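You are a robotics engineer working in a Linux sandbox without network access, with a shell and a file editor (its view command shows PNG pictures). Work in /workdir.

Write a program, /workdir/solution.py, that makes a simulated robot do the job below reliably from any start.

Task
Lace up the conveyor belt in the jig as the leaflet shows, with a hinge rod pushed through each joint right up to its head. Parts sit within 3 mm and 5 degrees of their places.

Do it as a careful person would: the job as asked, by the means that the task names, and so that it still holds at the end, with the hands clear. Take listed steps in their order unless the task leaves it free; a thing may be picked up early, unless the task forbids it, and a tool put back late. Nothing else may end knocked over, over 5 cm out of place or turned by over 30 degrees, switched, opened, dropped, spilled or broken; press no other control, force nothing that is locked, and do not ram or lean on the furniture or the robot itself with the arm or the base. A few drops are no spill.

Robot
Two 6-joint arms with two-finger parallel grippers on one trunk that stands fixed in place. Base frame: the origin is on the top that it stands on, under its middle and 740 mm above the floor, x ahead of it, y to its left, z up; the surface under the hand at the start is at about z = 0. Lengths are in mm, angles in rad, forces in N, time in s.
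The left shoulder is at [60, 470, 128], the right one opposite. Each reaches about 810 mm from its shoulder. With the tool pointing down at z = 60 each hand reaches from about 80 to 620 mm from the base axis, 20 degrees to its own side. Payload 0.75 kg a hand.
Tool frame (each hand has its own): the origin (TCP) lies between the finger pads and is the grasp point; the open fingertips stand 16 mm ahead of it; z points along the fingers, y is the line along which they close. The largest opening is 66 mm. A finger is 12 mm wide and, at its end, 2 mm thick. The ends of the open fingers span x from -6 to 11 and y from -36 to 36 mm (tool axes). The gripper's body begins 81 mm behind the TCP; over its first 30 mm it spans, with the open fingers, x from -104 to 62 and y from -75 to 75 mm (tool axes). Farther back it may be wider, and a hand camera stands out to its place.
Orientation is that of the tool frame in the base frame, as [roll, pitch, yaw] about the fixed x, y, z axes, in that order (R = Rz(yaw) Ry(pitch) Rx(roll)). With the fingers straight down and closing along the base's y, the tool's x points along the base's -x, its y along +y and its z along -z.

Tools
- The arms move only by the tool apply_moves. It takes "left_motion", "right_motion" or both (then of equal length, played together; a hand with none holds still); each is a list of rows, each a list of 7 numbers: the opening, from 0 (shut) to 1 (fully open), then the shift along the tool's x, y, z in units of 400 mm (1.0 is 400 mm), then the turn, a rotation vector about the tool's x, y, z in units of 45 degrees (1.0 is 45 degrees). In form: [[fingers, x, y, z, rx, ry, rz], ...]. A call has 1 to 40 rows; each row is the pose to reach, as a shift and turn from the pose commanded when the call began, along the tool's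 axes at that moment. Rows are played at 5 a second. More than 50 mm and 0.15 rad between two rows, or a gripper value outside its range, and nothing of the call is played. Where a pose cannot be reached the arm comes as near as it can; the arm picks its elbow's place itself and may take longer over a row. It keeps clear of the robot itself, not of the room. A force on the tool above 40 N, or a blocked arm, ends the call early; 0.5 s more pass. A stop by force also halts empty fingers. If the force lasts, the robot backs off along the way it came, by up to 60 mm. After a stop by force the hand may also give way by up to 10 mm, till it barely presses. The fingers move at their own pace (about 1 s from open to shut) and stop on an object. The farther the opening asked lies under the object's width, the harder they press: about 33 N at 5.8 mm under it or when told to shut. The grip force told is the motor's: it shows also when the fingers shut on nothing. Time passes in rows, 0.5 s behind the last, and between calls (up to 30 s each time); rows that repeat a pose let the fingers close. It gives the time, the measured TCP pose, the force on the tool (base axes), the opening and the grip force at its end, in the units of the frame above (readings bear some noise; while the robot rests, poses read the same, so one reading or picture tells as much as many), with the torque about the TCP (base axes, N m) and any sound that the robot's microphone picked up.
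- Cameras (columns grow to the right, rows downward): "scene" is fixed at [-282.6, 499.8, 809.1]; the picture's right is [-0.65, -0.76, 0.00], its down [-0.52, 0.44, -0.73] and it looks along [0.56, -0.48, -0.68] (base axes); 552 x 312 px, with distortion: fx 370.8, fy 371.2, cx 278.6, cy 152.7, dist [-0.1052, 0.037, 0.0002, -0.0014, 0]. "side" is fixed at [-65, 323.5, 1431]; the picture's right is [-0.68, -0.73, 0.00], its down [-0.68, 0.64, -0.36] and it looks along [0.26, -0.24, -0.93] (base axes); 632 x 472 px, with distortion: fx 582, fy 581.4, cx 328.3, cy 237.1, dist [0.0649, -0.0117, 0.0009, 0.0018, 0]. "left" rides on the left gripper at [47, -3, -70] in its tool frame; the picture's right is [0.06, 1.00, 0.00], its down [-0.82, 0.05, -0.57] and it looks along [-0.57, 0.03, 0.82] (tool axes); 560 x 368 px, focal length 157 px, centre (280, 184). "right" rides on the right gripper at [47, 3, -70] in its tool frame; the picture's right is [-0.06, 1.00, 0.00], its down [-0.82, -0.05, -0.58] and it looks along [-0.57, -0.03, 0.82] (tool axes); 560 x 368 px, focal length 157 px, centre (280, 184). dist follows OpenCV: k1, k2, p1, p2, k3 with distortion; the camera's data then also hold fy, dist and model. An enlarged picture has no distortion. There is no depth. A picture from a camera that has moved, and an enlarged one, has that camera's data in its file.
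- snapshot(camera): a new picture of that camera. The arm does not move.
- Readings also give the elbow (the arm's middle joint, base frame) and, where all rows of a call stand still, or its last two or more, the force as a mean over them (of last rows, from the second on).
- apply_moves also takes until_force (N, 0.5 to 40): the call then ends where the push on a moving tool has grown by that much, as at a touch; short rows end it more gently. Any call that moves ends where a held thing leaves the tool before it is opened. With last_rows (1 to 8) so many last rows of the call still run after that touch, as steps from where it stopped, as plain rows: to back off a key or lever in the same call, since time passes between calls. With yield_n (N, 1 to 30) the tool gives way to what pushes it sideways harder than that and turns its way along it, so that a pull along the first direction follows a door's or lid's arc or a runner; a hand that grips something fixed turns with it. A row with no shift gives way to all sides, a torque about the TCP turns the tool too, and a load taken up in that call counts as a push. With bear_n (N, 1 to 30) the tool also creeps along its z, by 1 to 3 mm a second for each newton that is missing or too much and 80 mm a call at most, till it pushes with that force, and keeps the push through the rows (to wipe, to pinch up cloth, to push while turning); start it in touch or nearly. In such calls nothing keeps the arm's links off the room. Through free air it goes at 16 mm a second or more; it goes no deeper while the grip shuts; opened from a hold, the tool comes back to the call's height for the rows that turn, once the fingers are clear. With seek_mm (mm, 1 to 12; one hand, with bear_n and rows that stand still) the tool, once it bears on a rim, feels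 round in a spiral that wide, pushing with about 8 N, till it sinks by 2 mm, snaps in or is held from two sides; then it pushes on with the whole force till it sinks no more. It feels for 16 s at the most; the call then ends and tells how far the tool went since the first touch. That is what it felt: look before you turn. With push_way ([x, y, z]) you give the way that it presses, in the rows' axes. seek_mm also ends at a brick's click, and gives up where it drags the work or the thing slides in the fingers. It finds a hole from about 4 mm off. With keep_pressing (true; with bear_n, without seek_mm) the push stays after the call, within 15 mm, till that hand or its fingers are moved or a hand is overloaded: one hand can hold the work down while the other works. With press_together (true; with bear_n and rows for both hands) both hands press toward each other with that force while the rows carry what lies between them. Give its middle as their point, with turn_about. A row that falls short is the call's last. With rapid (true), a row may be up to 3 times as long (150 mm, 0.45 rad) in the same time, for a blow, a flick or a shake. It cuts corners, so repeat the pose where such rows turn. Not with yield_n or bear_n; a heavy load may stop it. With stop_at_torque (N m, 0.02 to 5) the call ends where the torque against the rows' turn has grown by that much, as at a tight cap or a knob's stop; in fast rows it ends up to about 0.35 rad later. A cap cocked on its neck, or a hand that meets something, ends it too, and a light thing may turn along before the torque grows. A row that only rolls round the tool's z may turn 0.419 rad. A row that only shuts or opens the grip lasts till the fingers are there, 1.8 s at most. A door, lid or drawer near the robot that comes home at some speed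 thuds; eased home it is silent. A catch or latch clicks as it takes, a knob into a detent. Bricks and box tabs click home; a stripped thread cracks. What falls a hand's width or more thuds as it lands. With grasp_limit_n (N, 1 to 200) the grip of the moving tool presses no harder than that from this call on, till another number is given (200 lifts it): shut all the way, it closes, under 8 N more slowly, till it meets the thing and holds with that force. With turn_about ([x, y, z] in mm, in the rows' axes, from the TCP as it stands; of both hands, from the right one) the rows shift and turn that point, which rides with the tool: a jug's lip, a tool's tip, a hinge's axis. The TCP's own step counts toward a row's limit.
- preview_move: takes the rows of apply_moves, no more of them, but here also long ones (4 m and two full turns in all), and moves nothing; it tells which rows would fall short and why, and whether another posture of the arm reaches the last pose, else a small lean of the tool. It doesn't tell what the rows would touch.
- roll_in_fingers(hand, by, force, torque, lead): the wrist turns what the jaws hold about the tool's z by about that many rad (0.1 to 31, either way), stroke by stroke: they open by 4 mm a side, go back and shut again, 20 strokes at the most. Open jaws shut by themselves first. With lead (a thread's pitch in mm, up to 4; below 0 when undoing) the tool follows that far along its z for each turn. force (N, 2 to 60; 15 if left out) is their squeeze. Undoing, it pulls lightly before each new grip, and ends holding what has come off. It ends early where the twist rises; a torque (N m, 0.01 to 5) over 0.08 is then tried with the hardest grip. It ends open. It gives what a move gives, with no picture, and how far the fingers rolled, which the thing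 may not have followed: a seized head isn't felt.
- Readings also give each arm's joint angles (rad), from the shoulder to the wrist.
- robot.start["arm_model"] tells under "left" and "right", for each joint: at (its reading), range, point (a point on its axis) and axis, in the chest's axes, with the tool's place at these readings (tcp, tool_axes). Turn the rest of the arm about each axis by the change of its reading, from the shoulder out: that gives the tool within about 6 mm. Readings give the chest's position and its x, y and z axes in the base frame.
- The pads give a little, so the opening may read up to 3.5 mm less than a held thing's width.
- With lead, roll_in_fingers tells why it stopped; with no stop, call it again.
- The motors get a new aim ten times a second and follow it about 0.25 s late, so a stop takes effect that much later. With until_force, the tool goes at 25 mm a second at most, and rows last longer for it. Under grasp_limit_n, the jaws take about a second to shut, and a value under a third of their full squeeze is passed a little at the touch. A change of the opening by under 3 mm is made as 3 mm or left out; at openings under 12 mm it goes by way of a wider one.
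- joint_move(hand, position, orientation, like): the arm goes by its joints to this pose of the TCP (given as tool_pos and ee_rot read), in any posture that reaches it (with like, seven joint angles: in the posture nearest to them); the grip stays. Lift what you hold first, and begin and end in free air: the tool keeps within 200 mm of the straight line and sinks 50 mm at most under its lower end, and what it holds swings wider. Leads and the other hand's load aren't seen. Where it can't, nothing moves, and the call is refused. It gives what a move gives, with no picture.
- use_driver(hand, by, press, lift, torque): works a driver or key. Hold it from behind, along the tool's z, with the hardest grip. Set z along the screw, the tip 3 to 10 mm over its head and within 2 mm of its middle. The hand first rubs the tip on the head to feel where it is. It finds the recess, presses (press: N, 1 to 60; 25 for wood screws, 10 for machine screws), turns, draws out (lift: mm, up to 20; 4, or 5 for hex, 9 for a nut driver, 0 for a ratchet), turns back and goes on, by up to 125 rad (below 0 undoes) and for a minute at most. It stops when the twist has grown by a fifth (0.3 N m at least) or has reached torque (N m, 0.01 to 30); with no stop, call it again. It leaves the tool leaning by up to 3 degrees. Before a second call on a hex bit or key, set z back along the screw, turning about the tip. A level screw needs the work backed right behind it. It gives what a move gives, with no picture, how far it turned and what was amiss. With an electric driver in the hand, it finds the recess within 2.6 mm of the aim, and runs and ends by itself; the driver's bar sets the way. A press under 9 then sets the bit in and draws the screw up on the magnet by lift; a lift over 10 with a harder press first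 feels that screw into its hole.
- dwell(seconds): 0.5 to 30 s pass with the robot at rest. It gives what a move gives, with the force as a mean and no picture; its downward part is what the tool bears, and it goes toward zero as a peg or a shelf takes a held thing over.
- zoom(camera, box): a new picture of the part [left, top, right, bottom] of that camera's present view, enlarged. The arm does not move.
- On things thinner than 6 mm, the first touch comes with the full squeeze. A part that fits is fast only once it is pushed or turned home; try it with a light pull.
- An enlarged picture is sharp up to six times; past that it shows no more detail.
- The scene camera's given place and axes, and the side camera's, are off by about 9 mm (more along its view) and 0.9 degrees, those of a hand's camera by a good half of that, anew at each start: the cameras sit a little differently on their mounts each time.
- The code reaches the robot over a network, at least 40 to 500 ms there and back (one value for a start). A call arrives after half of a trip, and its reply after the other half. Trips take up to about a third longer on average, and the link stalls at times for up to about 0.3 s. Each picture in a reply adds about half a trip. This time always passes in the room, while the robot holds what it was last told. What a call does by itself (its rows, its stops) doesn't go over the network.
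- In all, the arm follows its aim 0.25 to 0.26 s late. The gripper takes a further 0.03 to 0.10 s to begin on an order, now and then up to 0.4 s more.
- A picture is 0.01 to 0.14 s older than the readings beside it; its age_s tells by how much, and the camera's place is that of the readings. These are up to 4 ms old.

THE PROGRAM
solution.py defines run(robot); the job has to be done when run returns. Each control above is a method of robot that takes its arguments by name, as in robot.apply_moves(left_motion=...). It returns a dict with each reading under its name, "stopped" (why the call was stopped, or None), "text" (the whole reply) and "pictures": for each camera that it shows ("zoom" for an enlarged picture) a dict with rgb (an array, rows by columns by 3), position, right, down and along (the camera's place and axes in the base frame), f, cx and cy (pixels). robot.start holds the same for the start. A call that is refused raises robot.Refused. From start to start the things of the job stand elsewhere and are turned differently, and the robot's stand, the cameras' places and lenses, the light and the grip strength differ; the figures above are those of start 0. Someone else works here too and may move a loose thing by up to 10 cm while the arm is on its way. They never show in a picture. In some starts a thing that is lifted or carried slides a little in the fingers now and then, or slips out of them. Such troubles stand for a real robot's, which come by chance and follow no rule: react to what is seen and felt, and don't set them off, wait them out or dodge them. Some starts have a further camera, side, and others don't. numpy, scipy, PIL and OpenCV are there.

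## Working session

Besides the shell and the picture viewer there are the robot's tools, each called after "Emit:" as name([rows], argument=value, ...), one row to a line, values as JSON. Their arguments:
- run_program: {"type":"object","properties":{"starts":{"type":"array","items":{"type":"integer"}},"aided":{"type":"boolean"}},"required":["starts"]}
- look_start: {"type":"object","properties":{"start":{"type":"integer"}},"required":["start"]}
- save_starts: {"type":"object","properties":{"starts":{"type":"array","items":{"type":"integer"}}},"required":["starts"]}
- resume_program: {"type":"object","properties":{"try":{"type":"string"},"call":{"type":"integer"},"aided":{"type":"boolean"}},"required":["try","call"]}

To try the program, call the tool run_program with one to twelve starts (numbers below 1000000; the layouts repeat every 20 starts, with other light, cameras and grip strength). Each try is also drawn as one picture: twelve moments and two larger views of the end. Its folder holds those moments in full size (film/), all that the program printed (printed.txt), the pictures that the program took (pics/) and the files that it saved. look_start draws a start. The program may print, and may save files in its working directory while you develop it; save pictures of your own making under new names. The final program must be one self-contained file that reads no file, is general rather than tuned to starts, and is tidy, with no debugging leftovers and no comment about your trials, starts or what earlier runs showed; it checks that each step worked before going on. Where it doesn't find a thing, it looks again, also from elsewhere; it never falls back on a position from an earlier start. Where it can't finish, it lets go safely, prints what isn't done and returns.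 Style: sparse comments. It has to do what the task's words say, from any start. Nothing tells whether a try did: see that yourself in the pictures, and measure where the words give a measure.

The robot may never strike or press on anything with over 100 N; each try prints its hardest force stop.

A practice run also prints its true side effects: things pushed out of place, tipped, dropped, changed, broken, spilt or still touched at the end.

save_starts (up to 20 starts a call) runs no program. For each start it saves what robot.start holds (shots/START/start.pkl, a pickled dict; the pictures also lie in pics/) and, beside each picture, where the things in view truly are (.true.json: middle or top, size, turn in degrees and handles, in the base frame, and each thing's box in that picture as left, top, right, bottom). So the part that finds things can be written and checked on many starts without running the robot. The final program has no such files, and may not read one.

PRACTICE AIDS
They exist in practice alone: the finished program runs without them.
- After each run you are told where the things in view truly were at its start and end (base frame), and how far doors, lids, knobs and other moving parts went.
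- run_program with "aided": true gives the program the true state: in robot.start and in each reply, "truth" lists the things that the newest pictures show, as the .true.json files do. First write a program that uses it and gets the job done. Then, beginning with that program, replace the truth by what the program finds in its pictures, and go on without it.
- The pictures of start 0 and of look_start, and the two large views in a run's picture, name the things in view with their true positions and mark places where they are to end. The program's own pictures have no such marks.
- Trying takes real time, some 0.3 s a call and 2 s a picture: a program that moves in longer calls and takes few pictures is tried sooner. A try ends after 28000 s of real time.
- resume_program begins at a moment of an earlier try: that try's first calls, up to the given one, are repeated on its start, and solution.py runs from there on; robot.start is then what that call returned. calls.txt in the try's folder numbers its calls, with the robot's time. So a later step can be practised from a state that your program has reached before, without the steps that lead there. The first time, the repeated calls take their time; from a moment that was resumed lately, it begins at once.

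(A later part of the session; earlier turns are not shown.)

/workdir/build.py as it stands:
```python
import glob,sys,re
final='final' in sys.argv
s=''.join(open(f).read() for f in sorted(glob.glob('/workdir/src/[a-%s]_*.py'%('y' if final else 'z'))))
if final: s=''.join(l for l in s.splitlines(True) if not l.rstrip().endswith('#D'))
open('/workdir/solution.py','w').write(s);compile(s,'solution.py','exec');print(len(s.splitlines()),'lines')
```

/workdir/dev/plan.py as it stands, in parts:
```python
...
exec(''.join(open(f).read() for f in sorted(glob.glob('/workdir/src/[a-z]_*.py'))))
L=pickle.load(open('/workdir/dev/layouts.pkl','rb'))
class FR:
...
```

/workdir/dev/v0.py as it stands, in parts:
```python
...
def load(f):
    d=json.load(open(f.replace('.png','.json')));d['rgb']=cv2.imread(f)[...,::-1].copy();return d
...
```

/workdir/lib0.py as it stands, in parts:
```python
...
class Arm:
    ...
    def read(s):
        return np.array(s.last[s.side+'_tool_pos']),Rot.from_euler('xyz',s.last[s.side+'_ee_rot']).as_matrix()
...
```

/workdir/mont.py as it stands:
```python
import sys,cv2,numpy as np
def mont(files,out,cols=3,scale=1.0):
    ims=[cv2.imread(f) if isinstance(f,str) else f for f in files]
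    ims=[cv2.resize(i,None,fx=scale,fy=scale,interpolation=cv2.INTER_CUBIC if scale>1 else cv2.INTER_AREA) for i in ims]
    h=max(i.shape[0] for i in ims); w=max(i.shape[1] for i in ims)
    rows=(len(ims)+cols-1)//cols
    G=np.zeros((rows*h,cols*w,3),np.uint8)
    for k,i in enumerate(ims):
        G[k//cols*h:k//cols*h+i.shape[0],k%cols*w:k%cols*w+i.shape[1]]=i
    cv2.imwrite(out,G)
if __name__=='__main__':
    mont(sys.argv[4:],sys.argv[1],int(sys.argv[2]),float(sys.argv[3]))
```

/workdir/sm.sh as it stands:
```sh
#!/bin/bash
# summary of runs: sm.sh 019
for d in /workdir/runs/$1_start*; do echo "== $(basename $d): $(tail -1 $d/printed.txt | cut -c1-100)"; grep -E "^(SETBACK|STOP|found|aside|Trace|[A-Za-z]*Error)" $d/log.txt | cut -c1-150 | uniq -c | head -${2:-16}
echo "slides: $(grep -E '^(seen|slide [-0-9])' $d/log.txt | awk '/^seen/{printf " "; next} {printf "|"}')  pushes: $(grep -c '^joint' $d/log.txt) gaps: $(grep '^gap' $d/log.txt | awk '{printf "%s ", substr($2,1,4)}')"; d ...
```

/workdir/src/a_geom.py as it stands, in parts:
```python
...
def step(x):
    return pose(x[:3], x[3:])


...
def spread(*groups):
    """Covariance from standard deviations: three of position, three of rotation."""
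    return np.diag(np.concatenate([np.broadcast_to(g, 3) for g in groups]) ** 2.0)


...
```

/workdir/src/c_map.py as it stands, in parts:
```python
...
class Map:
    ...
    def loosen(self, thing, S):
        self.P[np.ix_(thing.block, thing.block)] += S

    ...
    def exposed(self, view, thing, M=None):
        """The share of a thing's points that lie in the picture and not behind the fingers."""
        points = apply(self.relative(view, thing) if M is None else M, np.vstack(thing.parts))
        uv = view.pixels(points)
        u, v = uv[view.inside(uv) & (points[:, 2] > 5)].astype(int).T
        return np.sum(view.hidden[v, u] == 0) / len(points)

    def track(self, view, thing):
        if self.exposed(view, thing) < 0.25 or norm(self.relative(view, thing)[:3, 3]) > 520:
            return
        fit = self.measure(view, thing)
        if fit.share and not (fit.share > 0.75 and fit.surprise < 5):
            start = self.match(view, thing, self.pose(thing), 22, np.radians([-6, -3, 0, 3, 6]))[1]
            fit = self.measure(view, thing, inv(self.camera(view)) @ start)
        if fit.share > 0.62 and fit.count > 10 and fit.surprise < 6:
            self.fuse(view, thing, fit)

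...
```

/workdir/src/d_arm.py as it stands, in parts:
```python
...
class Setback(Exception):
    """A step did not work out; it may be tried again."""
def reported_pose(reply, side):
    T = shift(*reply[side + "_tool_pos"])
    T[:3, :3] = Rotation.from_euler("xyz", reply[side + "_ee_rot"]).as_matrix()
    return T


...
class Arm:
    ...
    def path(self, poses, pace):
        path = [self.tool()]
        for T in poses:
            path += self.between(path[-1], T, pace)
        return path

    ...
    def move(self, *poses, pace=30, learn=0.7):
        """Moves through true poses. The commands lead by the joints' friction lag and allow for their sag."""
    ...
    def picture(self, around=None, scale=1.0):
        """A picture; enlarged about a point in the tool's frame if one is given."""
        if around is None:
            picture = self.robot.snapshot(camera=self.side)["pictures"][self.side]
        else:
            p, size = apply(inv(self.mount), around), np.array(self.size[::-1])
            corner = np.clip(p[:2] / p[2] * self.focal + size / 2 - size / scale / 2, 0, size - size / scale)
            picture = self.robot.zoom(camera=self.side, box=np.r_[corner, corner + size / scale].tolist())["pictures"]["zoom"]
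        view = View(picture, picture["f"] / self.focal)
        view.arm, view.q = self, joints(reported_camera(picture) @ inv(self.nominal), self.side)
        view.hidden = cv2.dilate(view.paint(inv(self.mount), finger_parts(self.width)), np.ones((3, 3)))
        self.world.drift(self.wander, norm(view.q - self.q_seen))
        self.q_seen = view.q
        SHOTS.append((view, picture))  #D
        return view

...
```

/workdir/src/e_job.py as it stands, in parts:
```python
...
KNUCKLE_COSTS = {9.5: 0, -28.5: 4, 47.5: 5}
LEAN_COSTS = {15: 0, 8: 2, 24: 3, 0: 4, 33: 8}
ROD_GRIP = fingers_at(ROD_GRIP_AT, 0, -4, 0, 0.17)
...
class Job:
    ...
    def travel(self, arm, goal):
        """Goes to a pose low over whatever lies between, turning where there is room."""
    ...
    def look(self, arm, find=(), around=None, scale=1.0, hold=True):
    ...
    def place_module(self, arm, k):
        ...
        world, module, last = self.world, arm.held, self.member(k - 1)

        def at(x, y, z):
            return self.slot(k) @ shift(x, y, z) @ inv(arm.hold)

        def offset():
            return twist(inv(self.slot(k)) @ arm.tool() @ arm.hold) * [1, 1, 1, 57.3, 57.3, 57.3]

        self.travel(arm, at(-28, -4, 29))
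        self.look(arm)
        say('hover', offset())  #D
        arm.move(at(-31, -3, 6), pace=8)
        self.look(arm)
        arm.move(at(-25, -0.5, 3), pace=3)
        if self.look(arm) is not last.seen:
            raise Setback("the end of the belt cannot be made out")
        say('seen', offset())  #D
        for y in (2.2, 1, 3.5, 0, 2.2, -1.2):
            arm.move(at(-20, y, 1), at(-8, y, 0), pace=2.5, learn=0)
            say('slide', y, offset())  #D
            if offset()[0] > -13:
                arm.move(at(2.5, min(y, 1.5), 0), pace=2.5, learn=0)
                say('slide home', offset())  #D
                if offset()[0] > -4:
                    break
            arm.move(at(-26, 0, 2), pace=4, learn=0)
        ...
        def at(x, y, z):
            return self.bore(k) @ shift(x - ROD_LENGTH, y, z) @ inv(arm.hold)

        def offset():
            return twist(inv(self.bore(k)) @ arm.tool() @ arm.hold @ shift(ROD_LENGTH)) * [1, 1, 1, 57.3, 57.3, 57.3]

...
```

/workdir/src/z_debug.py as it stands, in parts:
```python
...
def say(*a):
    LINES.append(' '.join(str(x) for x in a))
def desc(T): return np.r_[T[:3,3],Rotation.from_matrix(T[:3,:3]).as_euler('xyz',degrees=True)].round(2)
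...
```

```bash
cd /workdir && grep -n -B8 -m1 "end of the belt" runs/019_start6/log.txt | cut -c1-200; grep -n -B8 "advance (7" runs/019_start4/log.txt | head -30 | cut -c1-200; python mont.py /tmp/m.png 3 1 runs/019_start4/v042.jpg runs/019_start4/v043.jpg runs/019_start4/v044.jpg runs/019_start4/v051.jpg runs/019_start4/v052.jpg runs/019_start4/v053.jpg; grep -n "^  \[" runs/019_start4/log.txt | sed -n 54,80p | cut -c1-150
```

```text
206-route [9.9]
207-hold 0.95 n 340 [-0.   0.  -0.  -0.  -0.1 -0. ] w 17.6
208-  [64] call 219 r flight4:0.82/64/s1.1
209-hover [-26.   -6.2  25.8  -0.4  -0.1  -0.6]
210-hold 0.94 n 354 [-0.  0.  0. -0. -0. -0.] w 17.6
211-  [65] call 221 r
212-hold 0.93 n 347 [-0.  0.  0.  0.  0.  0.] w 17.6
213-  [66] call 223 r
214:SETBACK advance (7,) the end of the belt cannot be made out
262-route [52.7]
263-hold 0.91 n 346 [ 0.1 -0.1  0.   0.  -0.1  0. ] w 17.4
264-  [83] call 264 l flight4:0.77/105/s0.5
265-hover [-29.   -3.5  22.8   0.5   0.2   0. ]
266-hold 0.90 n 337 [-0.  0.  0. -0.  0.  0.] w 17.4
267-  [84] call 266 l
268-hold 0.88 n 327 [-0.  -0.   0.1  0.   0.1  0. ] w 17.4
269-  [85] call 268 l
270:SETBACK advance (7,) the end of the belt cannot be made out
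271-route [53.1]
272-hold 0.92 n 316 [ 0.  -0.  -0.1 -0.  -0.1 -0. ] w 17.4
273-  [86] call 271 l flight4:0.83/83/s0.4
274-hover [-25.8  -5.1  33.5  -0.6  -0.3   0. ]
275-hold 0.90 n 341 [-0.   0.1  0.  -0.   0.  -0. ] w 17.4
276-  [87] call 273 l
277-hold 0.89 n 334 [-0.  -0.   0.1  0.1  0.1  0. ] w 17.4
278-  [88] call 275 l
279:SETBACK advance (7,) the end of the belt cannot be made out
280-route [52.6]
281-hold 0.92 n 320 [ 0.  -0.  -0.1 -0.  -0.1 -0. ] w 17.4
282-  [89] call 278 l flight4:0.86/97/s0.3
283-hover [-27.9  -4.3  31.8  -0.5  -0.2  -0.4]
284-hold 0.88 n 331 [-0.   0.1  0.  -0.   0.  -0. ] w 17.4
285-  [90] call 280 l
286-hold 0.89 n 332 [-0. -0.  0.  0.  0.  0.] w 17.4
287-  [91] call 282 l flight4:0.69/78/s0.9 flight4*:0.55/61/s0.9
288:SETBACK advance (7,) the end of the belt cannot be made out
--
305-route [55.7]
306-hold 0.89 n 341 [ 0.1 -0.1  0.1  0.1  0.   0. ] w 17.4
186:  [56] call 182 l
190:  [57] call 185 l flat2:0.80/85/s0.3
193:  [58] call 187 l
195:  [59] call 189 l
199:  [60] call 192 l
203:  [61] call 200 r flat:0.92/191/s0.3 rod:0.87/61/s2.5 rod:0.68/12/s1.5 rod*:0.70/13/s1.5 flat*:0.32/21/s0.6 flight*:0.32/21/s0.6
204:  [62] call 202 r flat:0.92/254/s1.0 rod:0.86/63/s1.5 rod:0.63/10/s1.1 rod*:0.63/10/s1.2
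205:  [63] call 205 r flat:0.91/315/s1.3
209:  [64] call 208 r
212:  [65] call 212 r flat2:0.92/125/s1.7 flat:1.00/60/s0.7 rod:0.92/17/s0.8
215:  [66] call 214 r flat2:0.86/113/s0.5 flat:0.92/35/s0.4
217:  [67] call 216 r flat2:0.91/126/s0.4
222:  [68] call 222 r flat3:0.95/83/s0.6 flat2:1.00/17/s0.5 flight1:1.00/9/s0.2 flat:0.98/100/s0.6 rod:0.97/43/s0.8 rod:0.96/29/s0.8 rod:0.87/11/s0.4
227:  [69] call 226 l flight:0.94/186/s0.9
228:  [70] call 228 l flight:0.83/252/s0.8
229:  [71] call 231 l flight:0.80/338/s1.7
233:  [72] call 234 l
236:  [73] call 238 l flat3:0.87/105/s1.2 flat:1.00/72/s0.7
239:  [74] call 240 l flat3:0.73/76/s0.8 flat3*:0.71/74/s0.8
241:  [75] call 242 l flat3:0.68/82/s0.5 flat3*:0.68/82/s0.5
246:  [76] call 248 l flight4:0.83/74/s0.9 flat3:1.00/17/s1.0 flat2:1.00/17/s0.5 flat:0.97/121/s0.5 rod:0.92/34/s0.3 rod:0.92/16/s0.3
251:  [77] call 250 l flat:0.97/208/s1.0 flight4:1.00/32/s2.1
253:  [78] call 252 l flat:0.94/190/s1.4
255:  [79] call 254 l flat:0.93/195/s0.7
256:  [80] call 256 l flat:0.93/259/s0.5
257:  [81] call 259 l flat:0.90/333/s0.7
261:  [82] call 262 l
```

View /tmp/m.png

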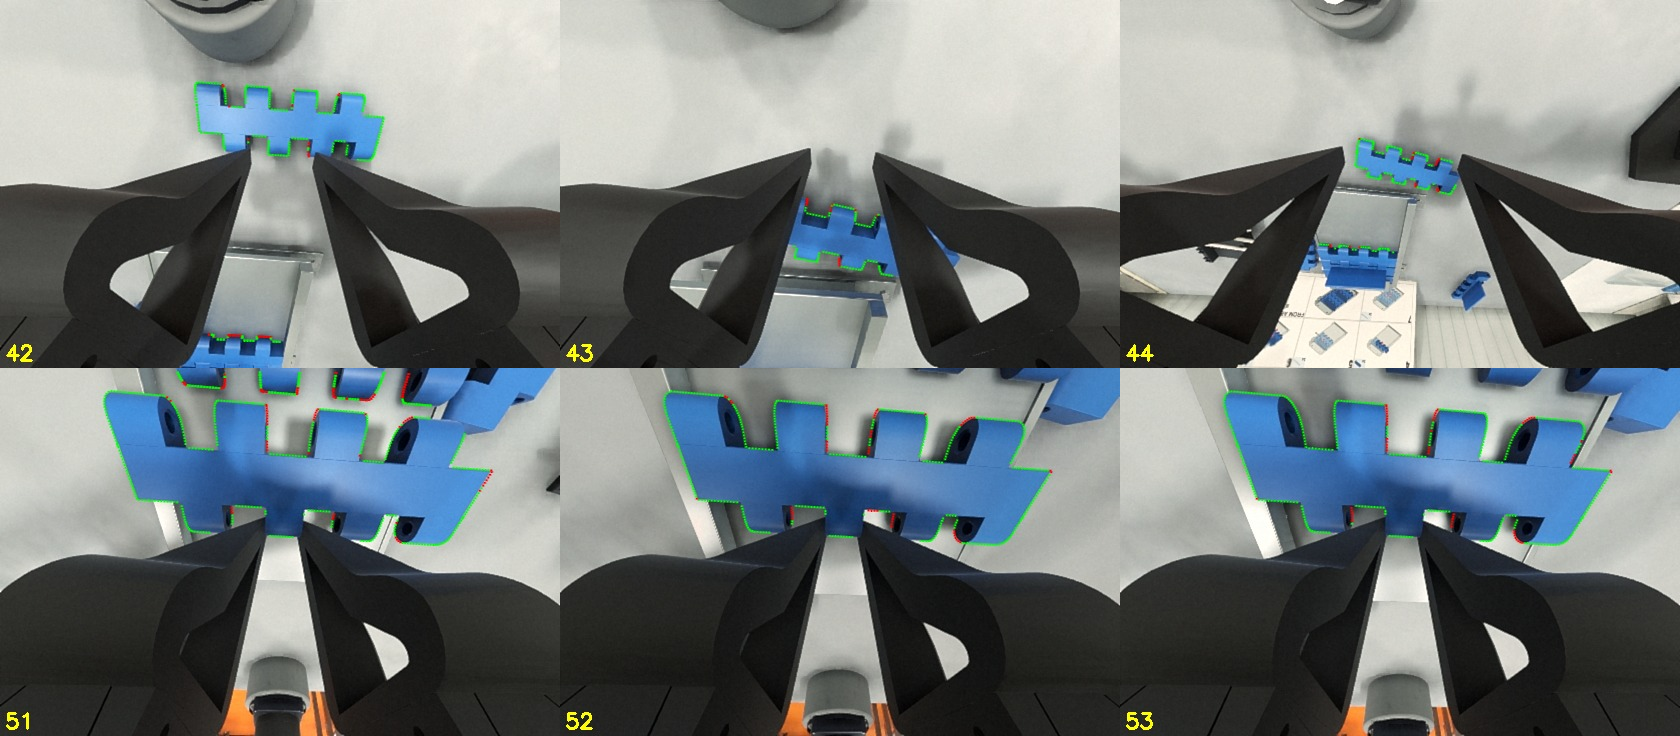

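```bash
cd /workdir && python - <<'E'
import re
p='src/e_job.py'; s=open(p).read()
old=s[s.index("        self.travel(arm, at(-28, -4, 29))"):s.index("        say('seen', offset())")]
new='''        self.travel(arm, at(-28, -4, 29))
        views = [self.look(arm)]
        say('hover', offset())  #D
        for x, y, z, pace in ((-31, -3, 6, 8), (-25, -0.5, 3, 3)):
            arm.move(at(x, y, z), pace=pace)
            views.append(self.look(arm))
        if last.seen not in views:
            self.world.loosen(last, spread((4, 4, 0.3), (0, 0, 0.03)))
            raise Setback("the end of the belt cannot be made out")
'''
s=s.replace(old,new)
s=s.replace("LEAN_COSTS = {15: 0, 8: 2, 24: 3, 0: 4, 33: 8}","LEAN_COSTS = {15: 0, 24: 3, 8: 4, 0: 8, 33: 8}")
open(p,'w').write(s)
p='src/c_map.py'; s=open(p).read()
s=s.replace("if self.exposed(view, thing) < 0.25 or norm","if self.exposed(view, thing) < (0.25 if thing.slot is None else 0.1) or norm")
open(p,'w').write(s)
E
python build.py; cat exp.py
```

```text
1494 lines
import sys,glob
s=''.join(open(f).read() for f in sorted(glob.glob('/workdir/src/[a-z]_*.py')))
s+='\n'+open(sys.argv[1]).read()
open('/workdir/solution.py','w').write(s);compile(s,'solution.py','exec')
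```

Emit:
run_program(starts=[4,9,11,12,14,17,20,22])

```text
start 4: the program ran to its end; ended at 674 s after 340 calls; force stops 0; side effects: none; picture: runs/020_start4/film.png
truly, at the start (base frame, mm): flight module middle [294.0, 396.0, 26.0], turned 5.0 degrees; hinge rod middle [326.0, -268.0, 25.0], turned -9.0 degrees; flat belt module middle [91.0, 56.0, 8.0], turned -87.0 degrees; hinge rod middle [362.0, -273.0, 25.0], turned 171.0 degrees; flat belt module middle [424.0, -126.0, 8.0], turned -8.0 degrees; hinge rod middle [397.0, -278.0, 25.0], turned 171.0 degrees; flight module middle [556.0, 315.0, 26.0], turned 177.0 degrees; hinge rod middle [432.0, -283.0, 25.0], turned 171.0 degrees; flat belt module middle [285.0, 256.0, 8.0], turned 167.0 degrees; hinge rod middle [466.0, -288.0, 25.0], turned 171.0 degrees; rod rack middle [396.0, -279.0, 13.0], turned -99.0 degrees; leaflet middle [636.0, -58.0, 133.0], turned -93.0 degrees
truly, at the end (base frame, mm): flight module middle [417.0, 6.0, 54.0], turned -90.0 degrees; hinge rod middle [323.0, 3.0, 35.0], turned 0.0 degrees; flat belt module middle [342.0, 6.0, 36.0], turned 90.0 degrees; hinge rod middle [361.0, 3.0, 35.0], turned 180.0 degrees; flat belt module middle [267.0, 6.0, 36.0], turned -91.0 degrees; hinge rod middle [285.0, 3.0, 35.0], turned 179.0 degrees; flight module middle [304.0, 6.0, 54.0], turned -90.0 degrees; hinge rod middle [436.0, 1.0, 36.0], turned 180.0 degrees; flat belt module middle [380.0, 6.0, 36.0], turned -90.0 degrees; hinge rod middle [398.0, 3.0, 35.0], turned 180.0 degrees; rod rack middle [391.0, -279.0, 13.0], turned -99.0 degrees
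The belt is laced.

start 9: the program ran to its end; ended at 664 s after 395 calls; force stops 0; side effects: none; picture: runs/020_start9/film.png
truly, at the start (base frame, mm): flight module middle [272.0, 400.0, 26.0], turned 144.0 degrees; hinge rod middle [153.0, -338.0, 25.0], turned 26.0 degrees; flat belt module middle [99.0, 128.0, 8.0], turned -158.0 degrees; hinge rod middle [185.0, -322.0, 25.0], turned -154.0 degrees; flat belt module middle [237.0, 179.0, 8.0], turned -94.0 degrees; hinge rod middle [217.0, -306.0, 25.0], turned -154.0 degrees; flight module middle [548.0, 154.0, 26.0], turned 55.0 degrees; hinge rod middle [248.0, -290.0, 25.0], turned -154.0 degrees; flat belt module middle [370.0, 174.0, 8.0], turned -107.0 degrees; hinge rod middle [279.0, -275.0, 25.0], turned -154.0 degrees; rod rack middle [216.0, -307.0, 13.0], turned -64.0 degrees; family tray lid middle [305.0, 745.0, 14.0], turned 0.0 degrees; leaflet middle [571.0, -173.0, 133.0], turned -96.0 degrees
truly, at the end (base frame, mm): flight module middle [368.0, -45.0, 54.0], turned -90.0 degrees; hinge rod middle [236.0, -47.0, 35.0], turned 0.0 degrees; flat belt module middle [217.0, -44.0, 36.0], turned -90.0 degrees; hinge rod middle [273.0, -50.0, 35.0], turned 180.0 degrees; flat belt module middle [292.0, -45.0, 36.0], turned 90.0 degrees; hinge rod middle [311.0, -48.0, 35.0], turned 180.0 degrees; flight module middle [255.0, -44.0, 54.0], turned 90.0 degrees; hinge rod middle [349.0, -50.0, 35.0], turned -180.0 degrees; flat belt module middle [330.0, -45.0, 36.0], turned -90.0 degrees; hinge rod middle [386.0, -48.0, 36.0], turned -180.0 degrees; rod rack middle [216.0, -307.0, 13.0], turned -63.0 degrees; leaflet middle [571.0, -173.0, 133.0], turned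 -96.0 degrees; family tray lid middle [305.0, 745.0, 14.0], turned 0.0 degrees
Setback: the part slipped out of the hand
The belt is laced.

start 11: the program ran to its end; ended at 592 s after 360 calls; force stops 0; side effects: none; picture: runs/020_start11/film.png
truly, at the start (base frame, mm): flight module middle [237.0, 354.0, 26.0], turned 158.0 degrees; hinge rod middle [169.0, -266.0, 25.0], turned -9.0 degrees; flat belt module middle [72.0, 180.0, 8.0], turned 179.0 degrees; hinge rod middle [205.0, -271.0, 25.0], turned 171.0 degrees; flat belt module middle [195.0, 193.0, 8.0], turned -93.0 degrees; hinge rod middle [240.0, -277.0, 25.0], turned 171.0 degrees; flight module middle [450.0, 230.0, 26.0], turned -47.0 degrees; hinge rod middle [275.0, -282.0, 25.0], turned 171.0 degrees; flat belt module middle [318.0, 165.0, 8.0], turned -86.0 degrees; hinge rod middle [309.0, -288.0, 25.0], turned 171.0 degrees; rod rack middle [239.0, -277.0, 13.0], turned -99.0 degrees; leaflet middle [519.0, -102.0, 133.0], turned -93.0 degrees
truly, at the end (base frame, mm): flight module middle [318.0, -44.0, 54.0], turned -90.0 degrees; hinge rod middle [185.0, -47.0, 35.0], turned 0.0 degrees; flat belt module middle [166.0, -44.0, 36.0], turned 90.0 degrees; hinge rod middle [223.0, -47.0, 35.0], turned -180.0 degrees; flat belt module middle [242.0, -44.0, 36.0], turned 90.0 degrees; hinge rod middle [261.0, -47.0, 35.0], turned 180.0 degrees; flight module middle [204.0, -44.0, 54.0], turned 90.0 degrees; hinge rod middle [299.0, -49.0, 35.0], turned -180.0 degrees; flat belt module middle [280.0, -44.0, 36.0], turned -90.0 degrees; hinge rod middle [336.0, -48.0, 36.0], turned -180.0 degrees; rod rack middle [235.0, -278.0, 13.0], turned -100.0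 degrees; leaflet middle [519.0, -102.0, 133.0], turned -93.0 degrees; family tray lid middle [255.0, 745.0, 14.0], turned 0.0 degrees
The belt is laced.

start 12: the program ran to its end; ended at 615 s after 380 calls; force stops 0; side effects: none; picture: runs/020_start12/film.png
truly, at the start (base frame, mm): flight module middle [238.0, 381.0, 26.0], turned -41.0 degrees; hinge rod middle [247.0, -441.0, 25.0], turned -6.0 degrees; flat belt module middle [25.0, 192.0, 8.0], turned -157.0 degrees; hinge rod middle [284.0, -445.0, 25.0], turned 174.0 degrees; flat belt module middle [257.0, 185.0, 8.0], turned -96.0 degrees; hinge rod middle [318.0, -449.0, 25.0], turned 174.0 degrees; flight module middle [559.0, 216.0, 26.0], turned 142.0 degrees; hinge rod middle [353.0, -453.0, 25.0], turned 174.0 degrees; flat belt module middle [387.0, 183.0, 8.0], turned -83.0 degrees; hinge rod middle [388.0, -457.0, 25.0], turned 174.0 degrees; rod rack middle [318.0, -449.0, 13.0], turned -96.0 degrees; leaflet middle [573.0, -137.0, 133.0], turned -94.0 degrees
truly, at the end (base frame, mm): flight module middle [366.0, -45.0, 54.0], turned 90.0 degrees; hinge rod middle [230.0, -47.0, 35.0], turned -1.0 degrees; flat belt module middle [289.0, -44.0, 36.0], turned -91.0 degrees; hinge rod middle [269.0, -47.0, 35.0], turned 179.0 degrees; flat belt module middle [327.0, -45.0, 36.0], turned -90.0 degrees; hinge rod middle [308.0, -50.0, 35.0], turned 179.0 degrees; flight module middle [250.0, -44.0, 54.0], turned -91.0 degrees; hinge rod middle [347.0, -48.0, 35.0], turned 180.0 degrees; flat belt module middle [211.0, -44.0, 36.0], turned -91.0 degrees; hinge rod middle [386.0, -48.0, 36.0], turned 180.0 degrees; rod rack middle [314.0, -449.0, 13.0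], turned -97.0 degrees; leaflet middle [573.0, -137.0, 133.0], turned -94.0 degrees; family tray lid middle [305.0, 745.0, 14.0], turned 0.0 degrees
Setback: the part slipped out of the hand
The belt is laced.

start 14: the program ran to its end; ended at 573 s after 350 calls; force stops 0; side effects: none; picture: runs/020_start14/film.png
truly, at the start (base frame, mm): flight module middle [241.0, 364.0, 26.0], turned 21.0 degrees; hinge rod middle [228.0, -395.0, 25.0], turned -31.0 degrees; flat belt module middle [135.0, 183.0, 8.0], turned -89.0 degrees; hinge rod middle [259.0, -413.0, 25.0], turned 149.0 degrees; flat belt module middle [220.0, 181.0, 8.0], turned -93.0 degrees; hinge rod middle [289.0, -431.0, 25.0], turned 149.0 degrees; flight module middle [498.0, 263.0, 26.0], turned 131.0 degrees; hinge rod middle [319.0, -449.0, 25.0], turned 149.0 degrees; flat belt module middle [319.0, 115.0, 8.0], turned -95.0 degrees; hinge rod middle [349.0, -467.0, 25.0], turned 149.0 degrees; rod rack middle [288.0, -431.0, 13.0], turned -121.0 degrees; family tray lid middle [305.0, 745.0, 14.0], turned 0.0 degrees
truly, at the end (base frame, mm): flight module middle [367.0, -44.0, 54.0], turned -90.0 degrees; hinge rod middle [235.0, -47.0, 35.0], turned 0.0 degrees; flat belt module middle [329.0, -45.0, 36.0], turned -90.0 degrees; hinge rod middle [273.0, -47.0, 35.0], turned 180.0 degrees; flat belt module middle [292.0, -44.0, 36.0], turned -90.0 degrees; hinge rod middle [311.0, -48.0, 35.0], turned 180.0 degrees; flight module middle [254.0, -44.0, 54.0], turned 90.0 degrees; hinge rod middle [348.0, -48.0, 35.0], turned 180.0 degrees; flat belt module middle [216.0, -44.0, 36.0], turned -90.0 degrees; hinge rod middle [386.0, -48.0, 36.0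], turned -180.0 degrees; rod rack middle [285.0, -430.0, 13.0], turned -122.0 degrees; family tray lid middle [305.0, 745.0, 14.0], turned 0.0 degrees
Setback: the part is no longer where it was
The belt is laced.

start 17: the program ran to its end; ended at 621 s after 378 calls; force stops 0; side effects: none; picture: runs/020_start17/film.png
truly, at the start (base frame, mm): flight module middle [208.0, 374.0, 26.0], turned -161.0 degrees; hinge rod middle [308.0, -260.0, 25.0], turned 8.0 degrees; flat belt module middle [98.0, 131.0, 8.0], turned 159.0 degrees; hinge rod middle [344.0, -255.0, 25.0], turned -172.0 degrees; flat belt module middle [288.0, 228.0, 8.0], turned -62.0 degrees; hinge rod middle [379.0, -250.0, 25.0], turned -172.0 degrees; flight module middle [614.0, 245.0, 26.0], turned -2.0 degrees; hinge rod middle [413.0, -245.0, 25.0], turned -172.0 degrees; flat belt module middle [398.0, 160.0, 8.0], turned -89.0 degrees; hinge rod middle [448.0, -240.0, 25.0], turned -172.0 degrees; rod rack middle [378.0, -251.0, 13.0], turned -82.0 degrees; family tray lid middle [355.0, 795.0, 14.0], turned 0.0 degrees
truly, at the end (base frame, mm): flight module middle [417.0, 6.0, 54.0], turned 89.0 degrees; hinge rod middle [305.0, -260.0, 25.0], turned 8.0 degrees; flat belt module middle [340.0, 6.0, 36.0], turned -91.0 degrees; hinge rod middle [341.0, -255.0, 25.0], turned -172.0 degrees; flat belt module middle [379.0, 6.0, 36.0], turned -91.0 degrees; hinge rod middle [376.0, -250.0, 25.0], turned -172.0 degrees; flight module middle [188.0, 8.0, 26.0], turned 83.0 degrees; hinge rod middle [398.0, 3.0, 35.0], turned 179.0 degrees; flat belt module middle [333.0, 240.0, 8.0], turned -82.0 degrees; hinge rod middle [436.0, 2.0, 36.0],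 turned 180.0 degrees; rod rack middle [375.0, -251.0, 13.0], turned -82.0 degrees
Setback: the part is not in the hand as it was
Setback: the part is not in the hand as it was
Setback: the part is not in the hand as it was
Setback: the end of the belt cannot be made out
Setback: the end of the belt cannot be made out
Setback: the end of the belt cannot be made out
Setback: the end of the belt cannot be made out
Setback: the end of the belt cannot be made out
Setback: the end of the belt cannot be made out
Setback: the end of the belt cannot be made out
Setback: the end of the belt cannot be made out
Setback: the end of the belt cannot be made out
Setback: the end of the belt cannot be made out
Setback: the end of the belt cannot be made out
Not done: module 5, rod 3, rod 4, rod 5

start 20: the program ran to its end; ended at 587 s after 361 calls; force stops 0; side effects: none; picture: runs/020_start20/film.png
truly, at the start (base frame, mm): flight module middle [263.0, 316.0, 26.0], turned 25.0 degrees; hinge rod middle [349.0, -331.0, 25.0], turned -29.0 degrees; flat belt module middle [153.0, 104.0, 8.0], turned 46.0 degrees; hinge rod middle [381.0, -349.0, 25.0], turned 151.0 degrees; flat belt module middle [325.0, 160.0, 8.0], turned -77.0 degrees; hinge rod middle [412.0, -366.0, 25.0], turned 151.0 degrees; flight module middle [500.0, 170.0, 26.0], turned -92.0 degrees; hinge rod middle [442.0, -383.0, 25.0], turned 151.0 degrees; flat belt module middle [421.0, 208.0, 8.0], turned -93.0 degrees; hinge rod middle [473.0, -400.0, 25.0], turned 151.0 degrees; rod rack middle [411.0, -366.0, 13.0], turned -119.0 degrees
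truly, at the end (base frame, mm): flight module middle [417.0, -44.0, 54.0], turned 90.0 degrees; hinge rod middle [360.0, -47.0, 35.0], turned 0.0 degrees; flat belt module middle [379.0, -44.0, 36.0], turned 89.0 degrees; hinge rod middle [321.0, -47.0, 35.0], turned 179.0 degrees; flat belt module middle [341.0, -44.0, 36.0], turned -91.0 degrees; hinge rod middle [283.0, -46.0, 35.0], turned 179.0 degrees; flight module middle [303.0, -44.0, 54.0], turned -92.0 degrees; hinge rod middle [436.0, -49.0, 36.0], turned 180.0 degrees; flat belt module middle [265.0, -44.0, 36.0], turned -91.0 degrees; hinge rod middle [398.0, -47.0, 35.0], turned 180.0 degrees; rod rack middle [409.0, -366.0, 13.0], turned -120.0 degrees; family tray lid middle [355.0, 745.0, 14.0], turned 0.0 degrees
Setback: the part is no longer where it was
The belt is laced.

start 22: the program ran to its end; ended at 556 s after 344 calls; force stops 0; side effects: none; picture: runs/020_start22/film.png
truly, at the start (base frame, mm): flight module middle [332.0, 437.0, 26.0], turned 32.0 degrees; hinge rod middle [264.0, -263.0, 25.0], turned -11.0 degrees; flat belt module middle [108.0, 170.0, 8.0], turned 134.0 degrees; hinge rod middle [299.0, -270.0, 25.0], turned 169.0 degrees; flat belt module middle [273.0, 232.0, 8.0], turned -76.0 degrees; hinge rod middle [334.0, -277.0, 25.0], turned 169.0 degrees; flight module middle [500.0, 220.0, 26.0], turned -92.0 degrees; hinge rod middle [368.0, -284.0, 25.0], turned 169.0 degrees; flat belt module middle [393.0, 234.0, 8.0], turned -65.0 degrees; hinge rod middle [402.0, -290.0, 25.0], turned 169.0 degrees; rod rack middle [333.0, -277.0, 13.0], turned -101.0 degrees
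truly, at the end (base frame, mm): flight module middle [418.0, 6.0, 54.0], turned 90.0 degrees; hinge rod middle [286.0, 3.0, 35.0], turned 0.0 degrees; flat belt module middle [380.0, 6.0, 36.0], turned -90.0 degrees; hinge rod middle [324.0, 3.0, 35.0], turned -180.0 degrees; flat belt module middle [343.0, 6.0, 36.0], turned -90.0 degrees; hinge rod middle [361.0, 3.0, 35.0], turned -180.0 degrees; flight module middle [305.0, 6.0, 54.0], turned -90.0 degrees; hinge rod middle [399.0, 3.0, 35.0], turned -180.0 degrees; flat belt module middle [267.0, 6.0, 36.0], turned -90.0 degrees; hinge rod middle [436.0, 2.0, 36.0], turned -180.0 degrees; rod rack middle [328.0, -278.0, 13.0], turned -102.0 degrees
The belt is laced.
```

```bash
cd /workdir && ./sm.sh 020 12; grep -n -B14 -A30 -m1 "SETBACK" runs/020_start17/log.txt | cut -c1-200
```

```text
== 020_start11: The belt is laced.
slides:  | | | | |  pushes: 22 gaps: 38.4 0.13 38.5 0.03 33.4 0.11 35.1 0.10 33.9 0.09 
== 020_start12: The belt is laced.
      1 STOP 185 stopped in row 6 (left hand): the held thing left the tool; the commanded pose is now the measured one time_s: 307.3
      1 SETBACK advance (6,) the part slipped out of the hand
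      1 found flight[541. 226.   2.   1.   1.  61.]
slides:  | | | | ||||  pushes: 20 gaps: 30.4 0.43 35.8 0.24 33.0 -0.0 34.1 0.24 33.0 0.95 
== 020_start14: The belt is laced.
      1 found flight[438. 246.   3.  -1.  -1.  40.]
      1 SETBACK advance (6,) the part is no longer where it was
slides:  | | | | |  pushes: 13 gaps: 35.3 0.39 33.9 0.25 34.1 -0.2 35.2 0.19 35.2 1.09 1.12 
== 020_start17: Not done: module 5, rod 3, rod 4, rod 5
      3 SETBACK advance (7,) the part is not in the hand as it was
      1 aside 0.0 [330. 240.   0.   0.   0.   1.]
      3 SETBACK advance (7,) the end of the belt cannot be made out
      1 aside 0.0 [329. 242.   0.   0.   0.  12.]
      3 SETBACK advance (7,) the end of the belt cannot be made out
      1 aside 0.0 [329. 242.  -0.   0.   0.  11.]
      3 SETBACK advance (7,) the end of the belt cannot be made out
      1 aside 0.0 [329. 242.   0.   0.   0.  11.]
      2 SETBACK advance (7,) the end of the belt cannot be made out
      1 aside 0.0 [328. 241.   0.   0.   0.   9.]
slides:  | | |||| ||  pushes: 10 gaps: 36.2 0.21 35.9 0.14 
== 020_start20: The belt is laced.
      1 SETBACK advance (1,) the part is no longer where it was
slides:  | | | || |  pushes: 13 gaps: 33.6 0.38 35.7 0.06 32.5 3.13 0.19 33.0 0.24 34.5 0.31 
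== 020_start22: The belt is laced.
slides:  | | || | |  pushes: 15 gaps: 36.2 0.25 31.7 0.11 31.9 0.26 31.9 0.37 None 0.84 
== 020_start4: The belt is laced.
slides:  | | | | |  pushes: 13 gaps: 36.2 0.19 35.6 0.12 34.3 0.22 33.3 0.27 35.3 0.35 
== 020_start9: The belt is laced.
      1 STOP 212 stopped in row 6 (left hand): the held thing left the tool; the commanded pose is now the measured one time_s: 374.2
      1 SETBACK advance (7,) the part slipped out of the hand
      1 found flat[112. 114.   0.  -0.   0. -58.]
slides:  | || | | |  pushes: 16 gaps: 33.4 0.50 31.2 0.00 37.0 3.28 -0.3 33.4 -0.4 35.6 1.23 1.40 
195-  [60] call 211 l flight4:0.90/86/s1.1 flat3:1.00/18/s0.4 flat2:1.00/19/s0.6 flat:1.00/71/s0.9 rod:0.99/50/s0.6 rod:0.99/58/s0.2 rod:0.98/40/s0.4
196-joint 3 [-0.5 -0.3 -0.2]
197-joint 4 [-0.1 -0.4 -1.1]
198-grip left [394. 160.  -0.  -0.   0.   1.] [9.5, 15] cost 0
199-route [40.2]
200-  [61] call 213 l flat:0.92/163/s0.8
201-  [62] call 215 l flat:0.97/235/s0.4
202-  [63] call 218 l flat:0.94/289/s0.6
203-pick err [ 0.9  0.3 -0.9] [393.7 160.   -0.2  -0.1   0.1   1.3]
204-width 17.4
205-hold 0.83 n 295 [ 1.4 -0.4 -0.2  0.4 -0.3  0.1] w 17.4
206-  [64] call 221 l
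207-route [32.1]
208-hold 0.05 n 18 [-1.2 -2.3  4.1 14.1 -4.8 -0.5] w 17.7
209:SETBACK advance (7,) the part is not in the hand as it was
210-route [47.6]
211-hold 0.07 n 22 [-3.9  1.8  0.   5.1 -6.4  1.7] w 17.7
212-SETBACK advance (7,) the part is not in the hand as it was
213-route [48.6]
214-hold 0.13 n 43 [ -1.6  -0.4   3.8  12.2 -14.6  -0.1] w 17.7
215-SETBACK advance (7,) the part is not in the hand as it was
216-aside 0.0 [330. 240.   0.   0.   0.   1.]
217-route [43.3]
218-  [68] call 232 l
219-grip left [330. 240.   0.   0.   0.   1.] [9.5, 15] cost 9
220-route [57.9]
221-  [69] call 238 l flat:0.96/194/s4.1
222-  [70] call 240 l flat:0.97/265/s0.5
223-  [71] call 243 l flat:0.96/334/s0.6
224-pick err [ 0.3  0.7 -0.4] [329.4 241.7   0.    0.    0.   12.5]
225-width 17.4
226-hold 0.92 n 331 [ 1.2 -1.1  0.1 -0.2 -0.4  0.1] w 17.4
227-  [72] call 246 l
228-route [39.5]
229-hold 0.84 n 304 [-0.  -0.1  0.1  0.1  0.1  0. ] w 17.4
230-  [73] call 248 l
231-hover [-29.5  -3.6  27.9  -0.    0.1   0.1]
232-hold 0.83 n 297 [-0. -0. -0.  0. -0.  0.] w 17.4
233-  [74] call 250 l
234-hold 0.82 n 292 [-0.  0.  0. -0.  0. -0.] w 17.7
235-  [75] call 252 l
236-SETBACK advance (7,) the end of the belt cannot be made out
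237-route [50.3]
238-hold 0.84 n 305 [ 0. -0.  0. -0. -0. -0.] w 17.4
239-  [76] call 255 l
```

```bash
cd /workdir && cat > dev/pics.py <<'E'
"""dev/pics.py RUN n1 n2 ... : montage of raw pictures (by picture number) -> /tmp/m.png"""
import sys,pickle,cv2,numpy as np
R,_=pickle.load(open(f'/workdir/runs/{sys.argv[1]}/rec.pkl','rb'))
P=[(i,list(r['pictures'].values())[0]) for i,(n,k,r) in enumerate(R) if n in('snapshot','zoom')]
ims=[]
for n in map(int,sys.argv[2:]):
    im=P[n-1][1]['rgb'][...,::-1].copy(); im=cv2.resize(im,(560,368)); cv2.putText(im,f'{n} c{P[n-1][0]}',(5,360),0,.7,(0,255,255),2); ims.append(im)
while len(ims)%3: ims.append(0*ims[0])
cv2.imwrite('/tmp/m.png',np.vstack([np.hstack(ims[i:i+3]) for i in range(0,len(ims),3)]))
E
python dev/pics.py 020_start17 60 64 65 66 67 73; ls runs/020_start17 | head -5; ls runs/020_start17/film; sed -n 160,196p runs/020_start17/log.txt | cut -c1-160
```

```text
calls.txt
film
film.png
log.txt
pics
00_0s.png
01_36s.png
02_70s.png
03_94s.png
04_121s.png
05_153s.png
06_204s.png
07_254s.png
08_314s.png
09_393s.png
10_519s.png
11_621s.png
slide 3.5 [-16.4  -1.4   0.8  -0.3   0.3  -0.8]
slide 0 [-12.2  -1.4  -0.2  -0.1   0.   -0.4]
slide home [-1.2 -1.4  0.3  0.1 -0.1 -0.4]
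route [56.9]
  [50] call 175 l flat3:0.95/84/s0.7 flat2:1.00/17/s0.7 flight1:1.00/13/s0.2 flat:1.00/168/s1.5 rod:0.99/52/s1.7 rod:0.98/59/s0.9 rod:0.93/62/s0.3
joint 3 [-2.  -0.3 -0.2]
route [60.4]
  [51] call 179 l flat3:0.92/88/s0.8 flat2:1.00/17/s0.6 flight1:1.00/13/s0.1 flat:1.00/158/s1.3 rod:0.99/55/s1.1 rod:0.99/62/s0.8 rod:0.95/66/s0.2
joint 3 [-0.1 -0.4 -0.5]
grip left [610. 250.  -0.   0.   0. -91.] [-28.5, 15] cost 5
route [-12.3  -0.4]
  [52] call 183 l flight:0.91/198/s1.6 flat:0.93/113/s3.2
  [53] call 185 l flight:0.92/292/s0.6
  [54] call 188 l flight:0.91/347/s0.4
pick err [0.1 0.5 0.6] [610.7 247.3   0.1   0.1   0.   88.2]
width 17.7
hold 0.91 n 358 [ 0.8 -0.5 -0.1  0.  -0.1  0.1] w 17.7
  [55] call 191 l
route [-21.3  -4.9 -15.9  -4.9   1.2]
hold 0.88 n 344 [-0.1 -0.1 -0.1 -0.  -0.  -0. ] w 17.7
  [56] call 195 l flat3:0.92/118/s1.3 rod:0.98/53/s0.3 rod:0.97/41/s0.6
hover [-28.8  -5.2  34.4  -0.5  -0.4   0.6]
hold 0.87 n 337 [-0.   0.  -0.1  0.   0.  -0. ] w 17.7
  [57] call 197 l flat3:0.84/100/s0.8 rod:0.94/16/s0.3
hold 0.88 n 337 [-0.  0. -0.  0.  0.  0.] w 17.7
  [58] call 199 l flat3:0.83/109/s0.4
seen [-26.3  -1.7   2.8   0.    0.   -0.1]
slide 2.2 [-13.6  -1.7   1.   -0.5   0.1  -0.6]
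slide 1 [-11.8  -1.9   0.   -0.2   0.1  -0.4]
slide home [-0.5 -1.2  0.6  0.1  0.1 -0.6]
route [49.2]
  [59] call 207 l flight4:0.88/74/s1.1 flat3:1.00/17/s1.0 flat2:1.00/19/s0.4 flat:1.00/77/s1.0 rod:0.97/54/s1.0 rod:1.00/63/s0.3 rod:0.97/47/s0.5
joint 3 [-0.1 -0.4 -0.7]
joint 4 [-2.  -0.8 -0.2]
route [71.]
  [60] call 211 l flight4:0.90/86/s1.1 flat3:1.00/18/s0.4 flat2:1.00/19/s0.6 flat:1.00/71/s0.9 rod:0.99/50/s0.6 rod:0.99/58/s0.2 rod:0.98/40/s0.4
joint 3 [-0.5 -0.3 -0.2]
```

View /tmp/m.png

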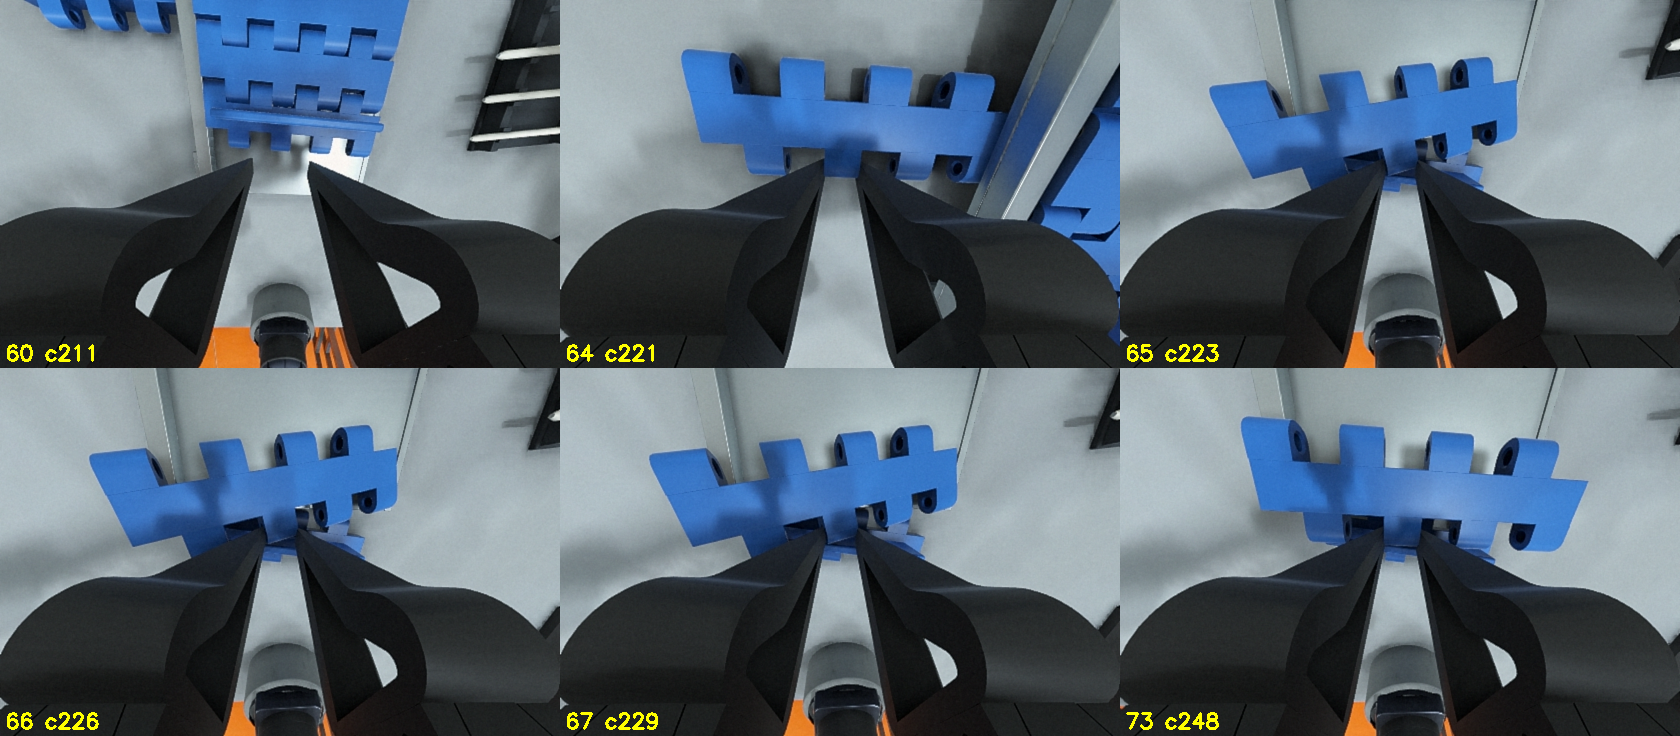

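```bash
cd /workdir && sed -n 219,226p runs/020_start17/calls.txt | cut -c1-200; cat > dev/q1.py <<'E'
import sys,pickle,glob,numpy as np
sys.path.insert(0,'/workdir/dev')
exec(''.join(open(f).read() for f in sorted(glob.glob('/workdir/src/[a-z]_*.py'))))
R,L=pickle.load(open('/workdir/runs/020_start17/rec.pkl','rb'))
for c in (220,222):
    n,k,r=R[c]; print(c,n,r['text'][:400]); 
    rows=np.array(k['left_motion']); T0=reported_pose(R[c-1][2],'left')
    for row in rows: print(desc(T0@step(row[1:]*np.repeat([400,np.pi/4],3))), row[0])
E
python dev/q1.py; python mont.py /tmp/m.png 2 1 runs/020_start17/film/08_314s.png runs/020_start17/film/09_393s.png
```

```text
219 395.1 s apply_moves
220 396.4 s apply_moves
221 396.6 s snapshot
222 401.0 s apply_moves
223 401.2 s snapshot
224 403.3 s apply_moves
225 405.2 s apply_moves
226 405.4 s snapshot
220 apply_moves time_s: 396.4
left_tool_pos: [363.3, 157.6, 30.0]
left_ee_rot: [-3.107, -0.318, -0.084]
left_ft_force: [0.0, -1.3, -9.2]
left_moment: [0.19, -0.01, 0.09]
left_grip_width: 17.4
left_grasp_force: 31.0
left_joint angles: [0.918, 0.321, 0.0, 1.869, -0.367, 0.794, -2.063]
left_elbow: [152.0, 350.0, 394.0]
right_tool_pos: [308.6, -401.5, 281.4]
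right_ee_rot: [-3.061, -0.239, -1.564]
right_ft_force: [-0.
[369.6 150.6  41.  179.8 -20.4  -4.3] 0.0
[369.7 151.   48.6 179.9 -20.5  -4.3] 0.0
[369.7 151.   48.6 179.9 -20.5  -4.3] 0.0
222 apply_moves time_s: 401.0
left_tool_pos: [200.2, -0.7, 87.0]
left_ee_rot: [3.107, -0.358, -0.087]
left_ft_force: [0.4, 0.0, 1.9]
left_moment: [0.05, 0.05, -0.02]
left_grip_width: 17.7
left_grasp_force: 31.0
left_joint angles: [1.417, 0.436, 0.0, 1.478, -0.377, 1.129, -1.674]
left_elbow: [88.1, 291.9, 374.9]
right_tool_pos: [308.6, -401.5, 281.4]
right_ee_rot: [-3.061, -0.239, -1.564]
right_ft_force: [-0.6, -0Traceback (most recent call last):
  File "/workdir/dev/q1.py", line 7, in <module>
    rows=np.array(k['left_motion']); T0=reported_pose(R[c-1][2],'left')
                                        ~~~~~~~~~~~~~^^^^^^^^^^^^^^^^^^
  File "<string>", line 779, in reported_pose
KeyError: 'left_tool_pos'
```

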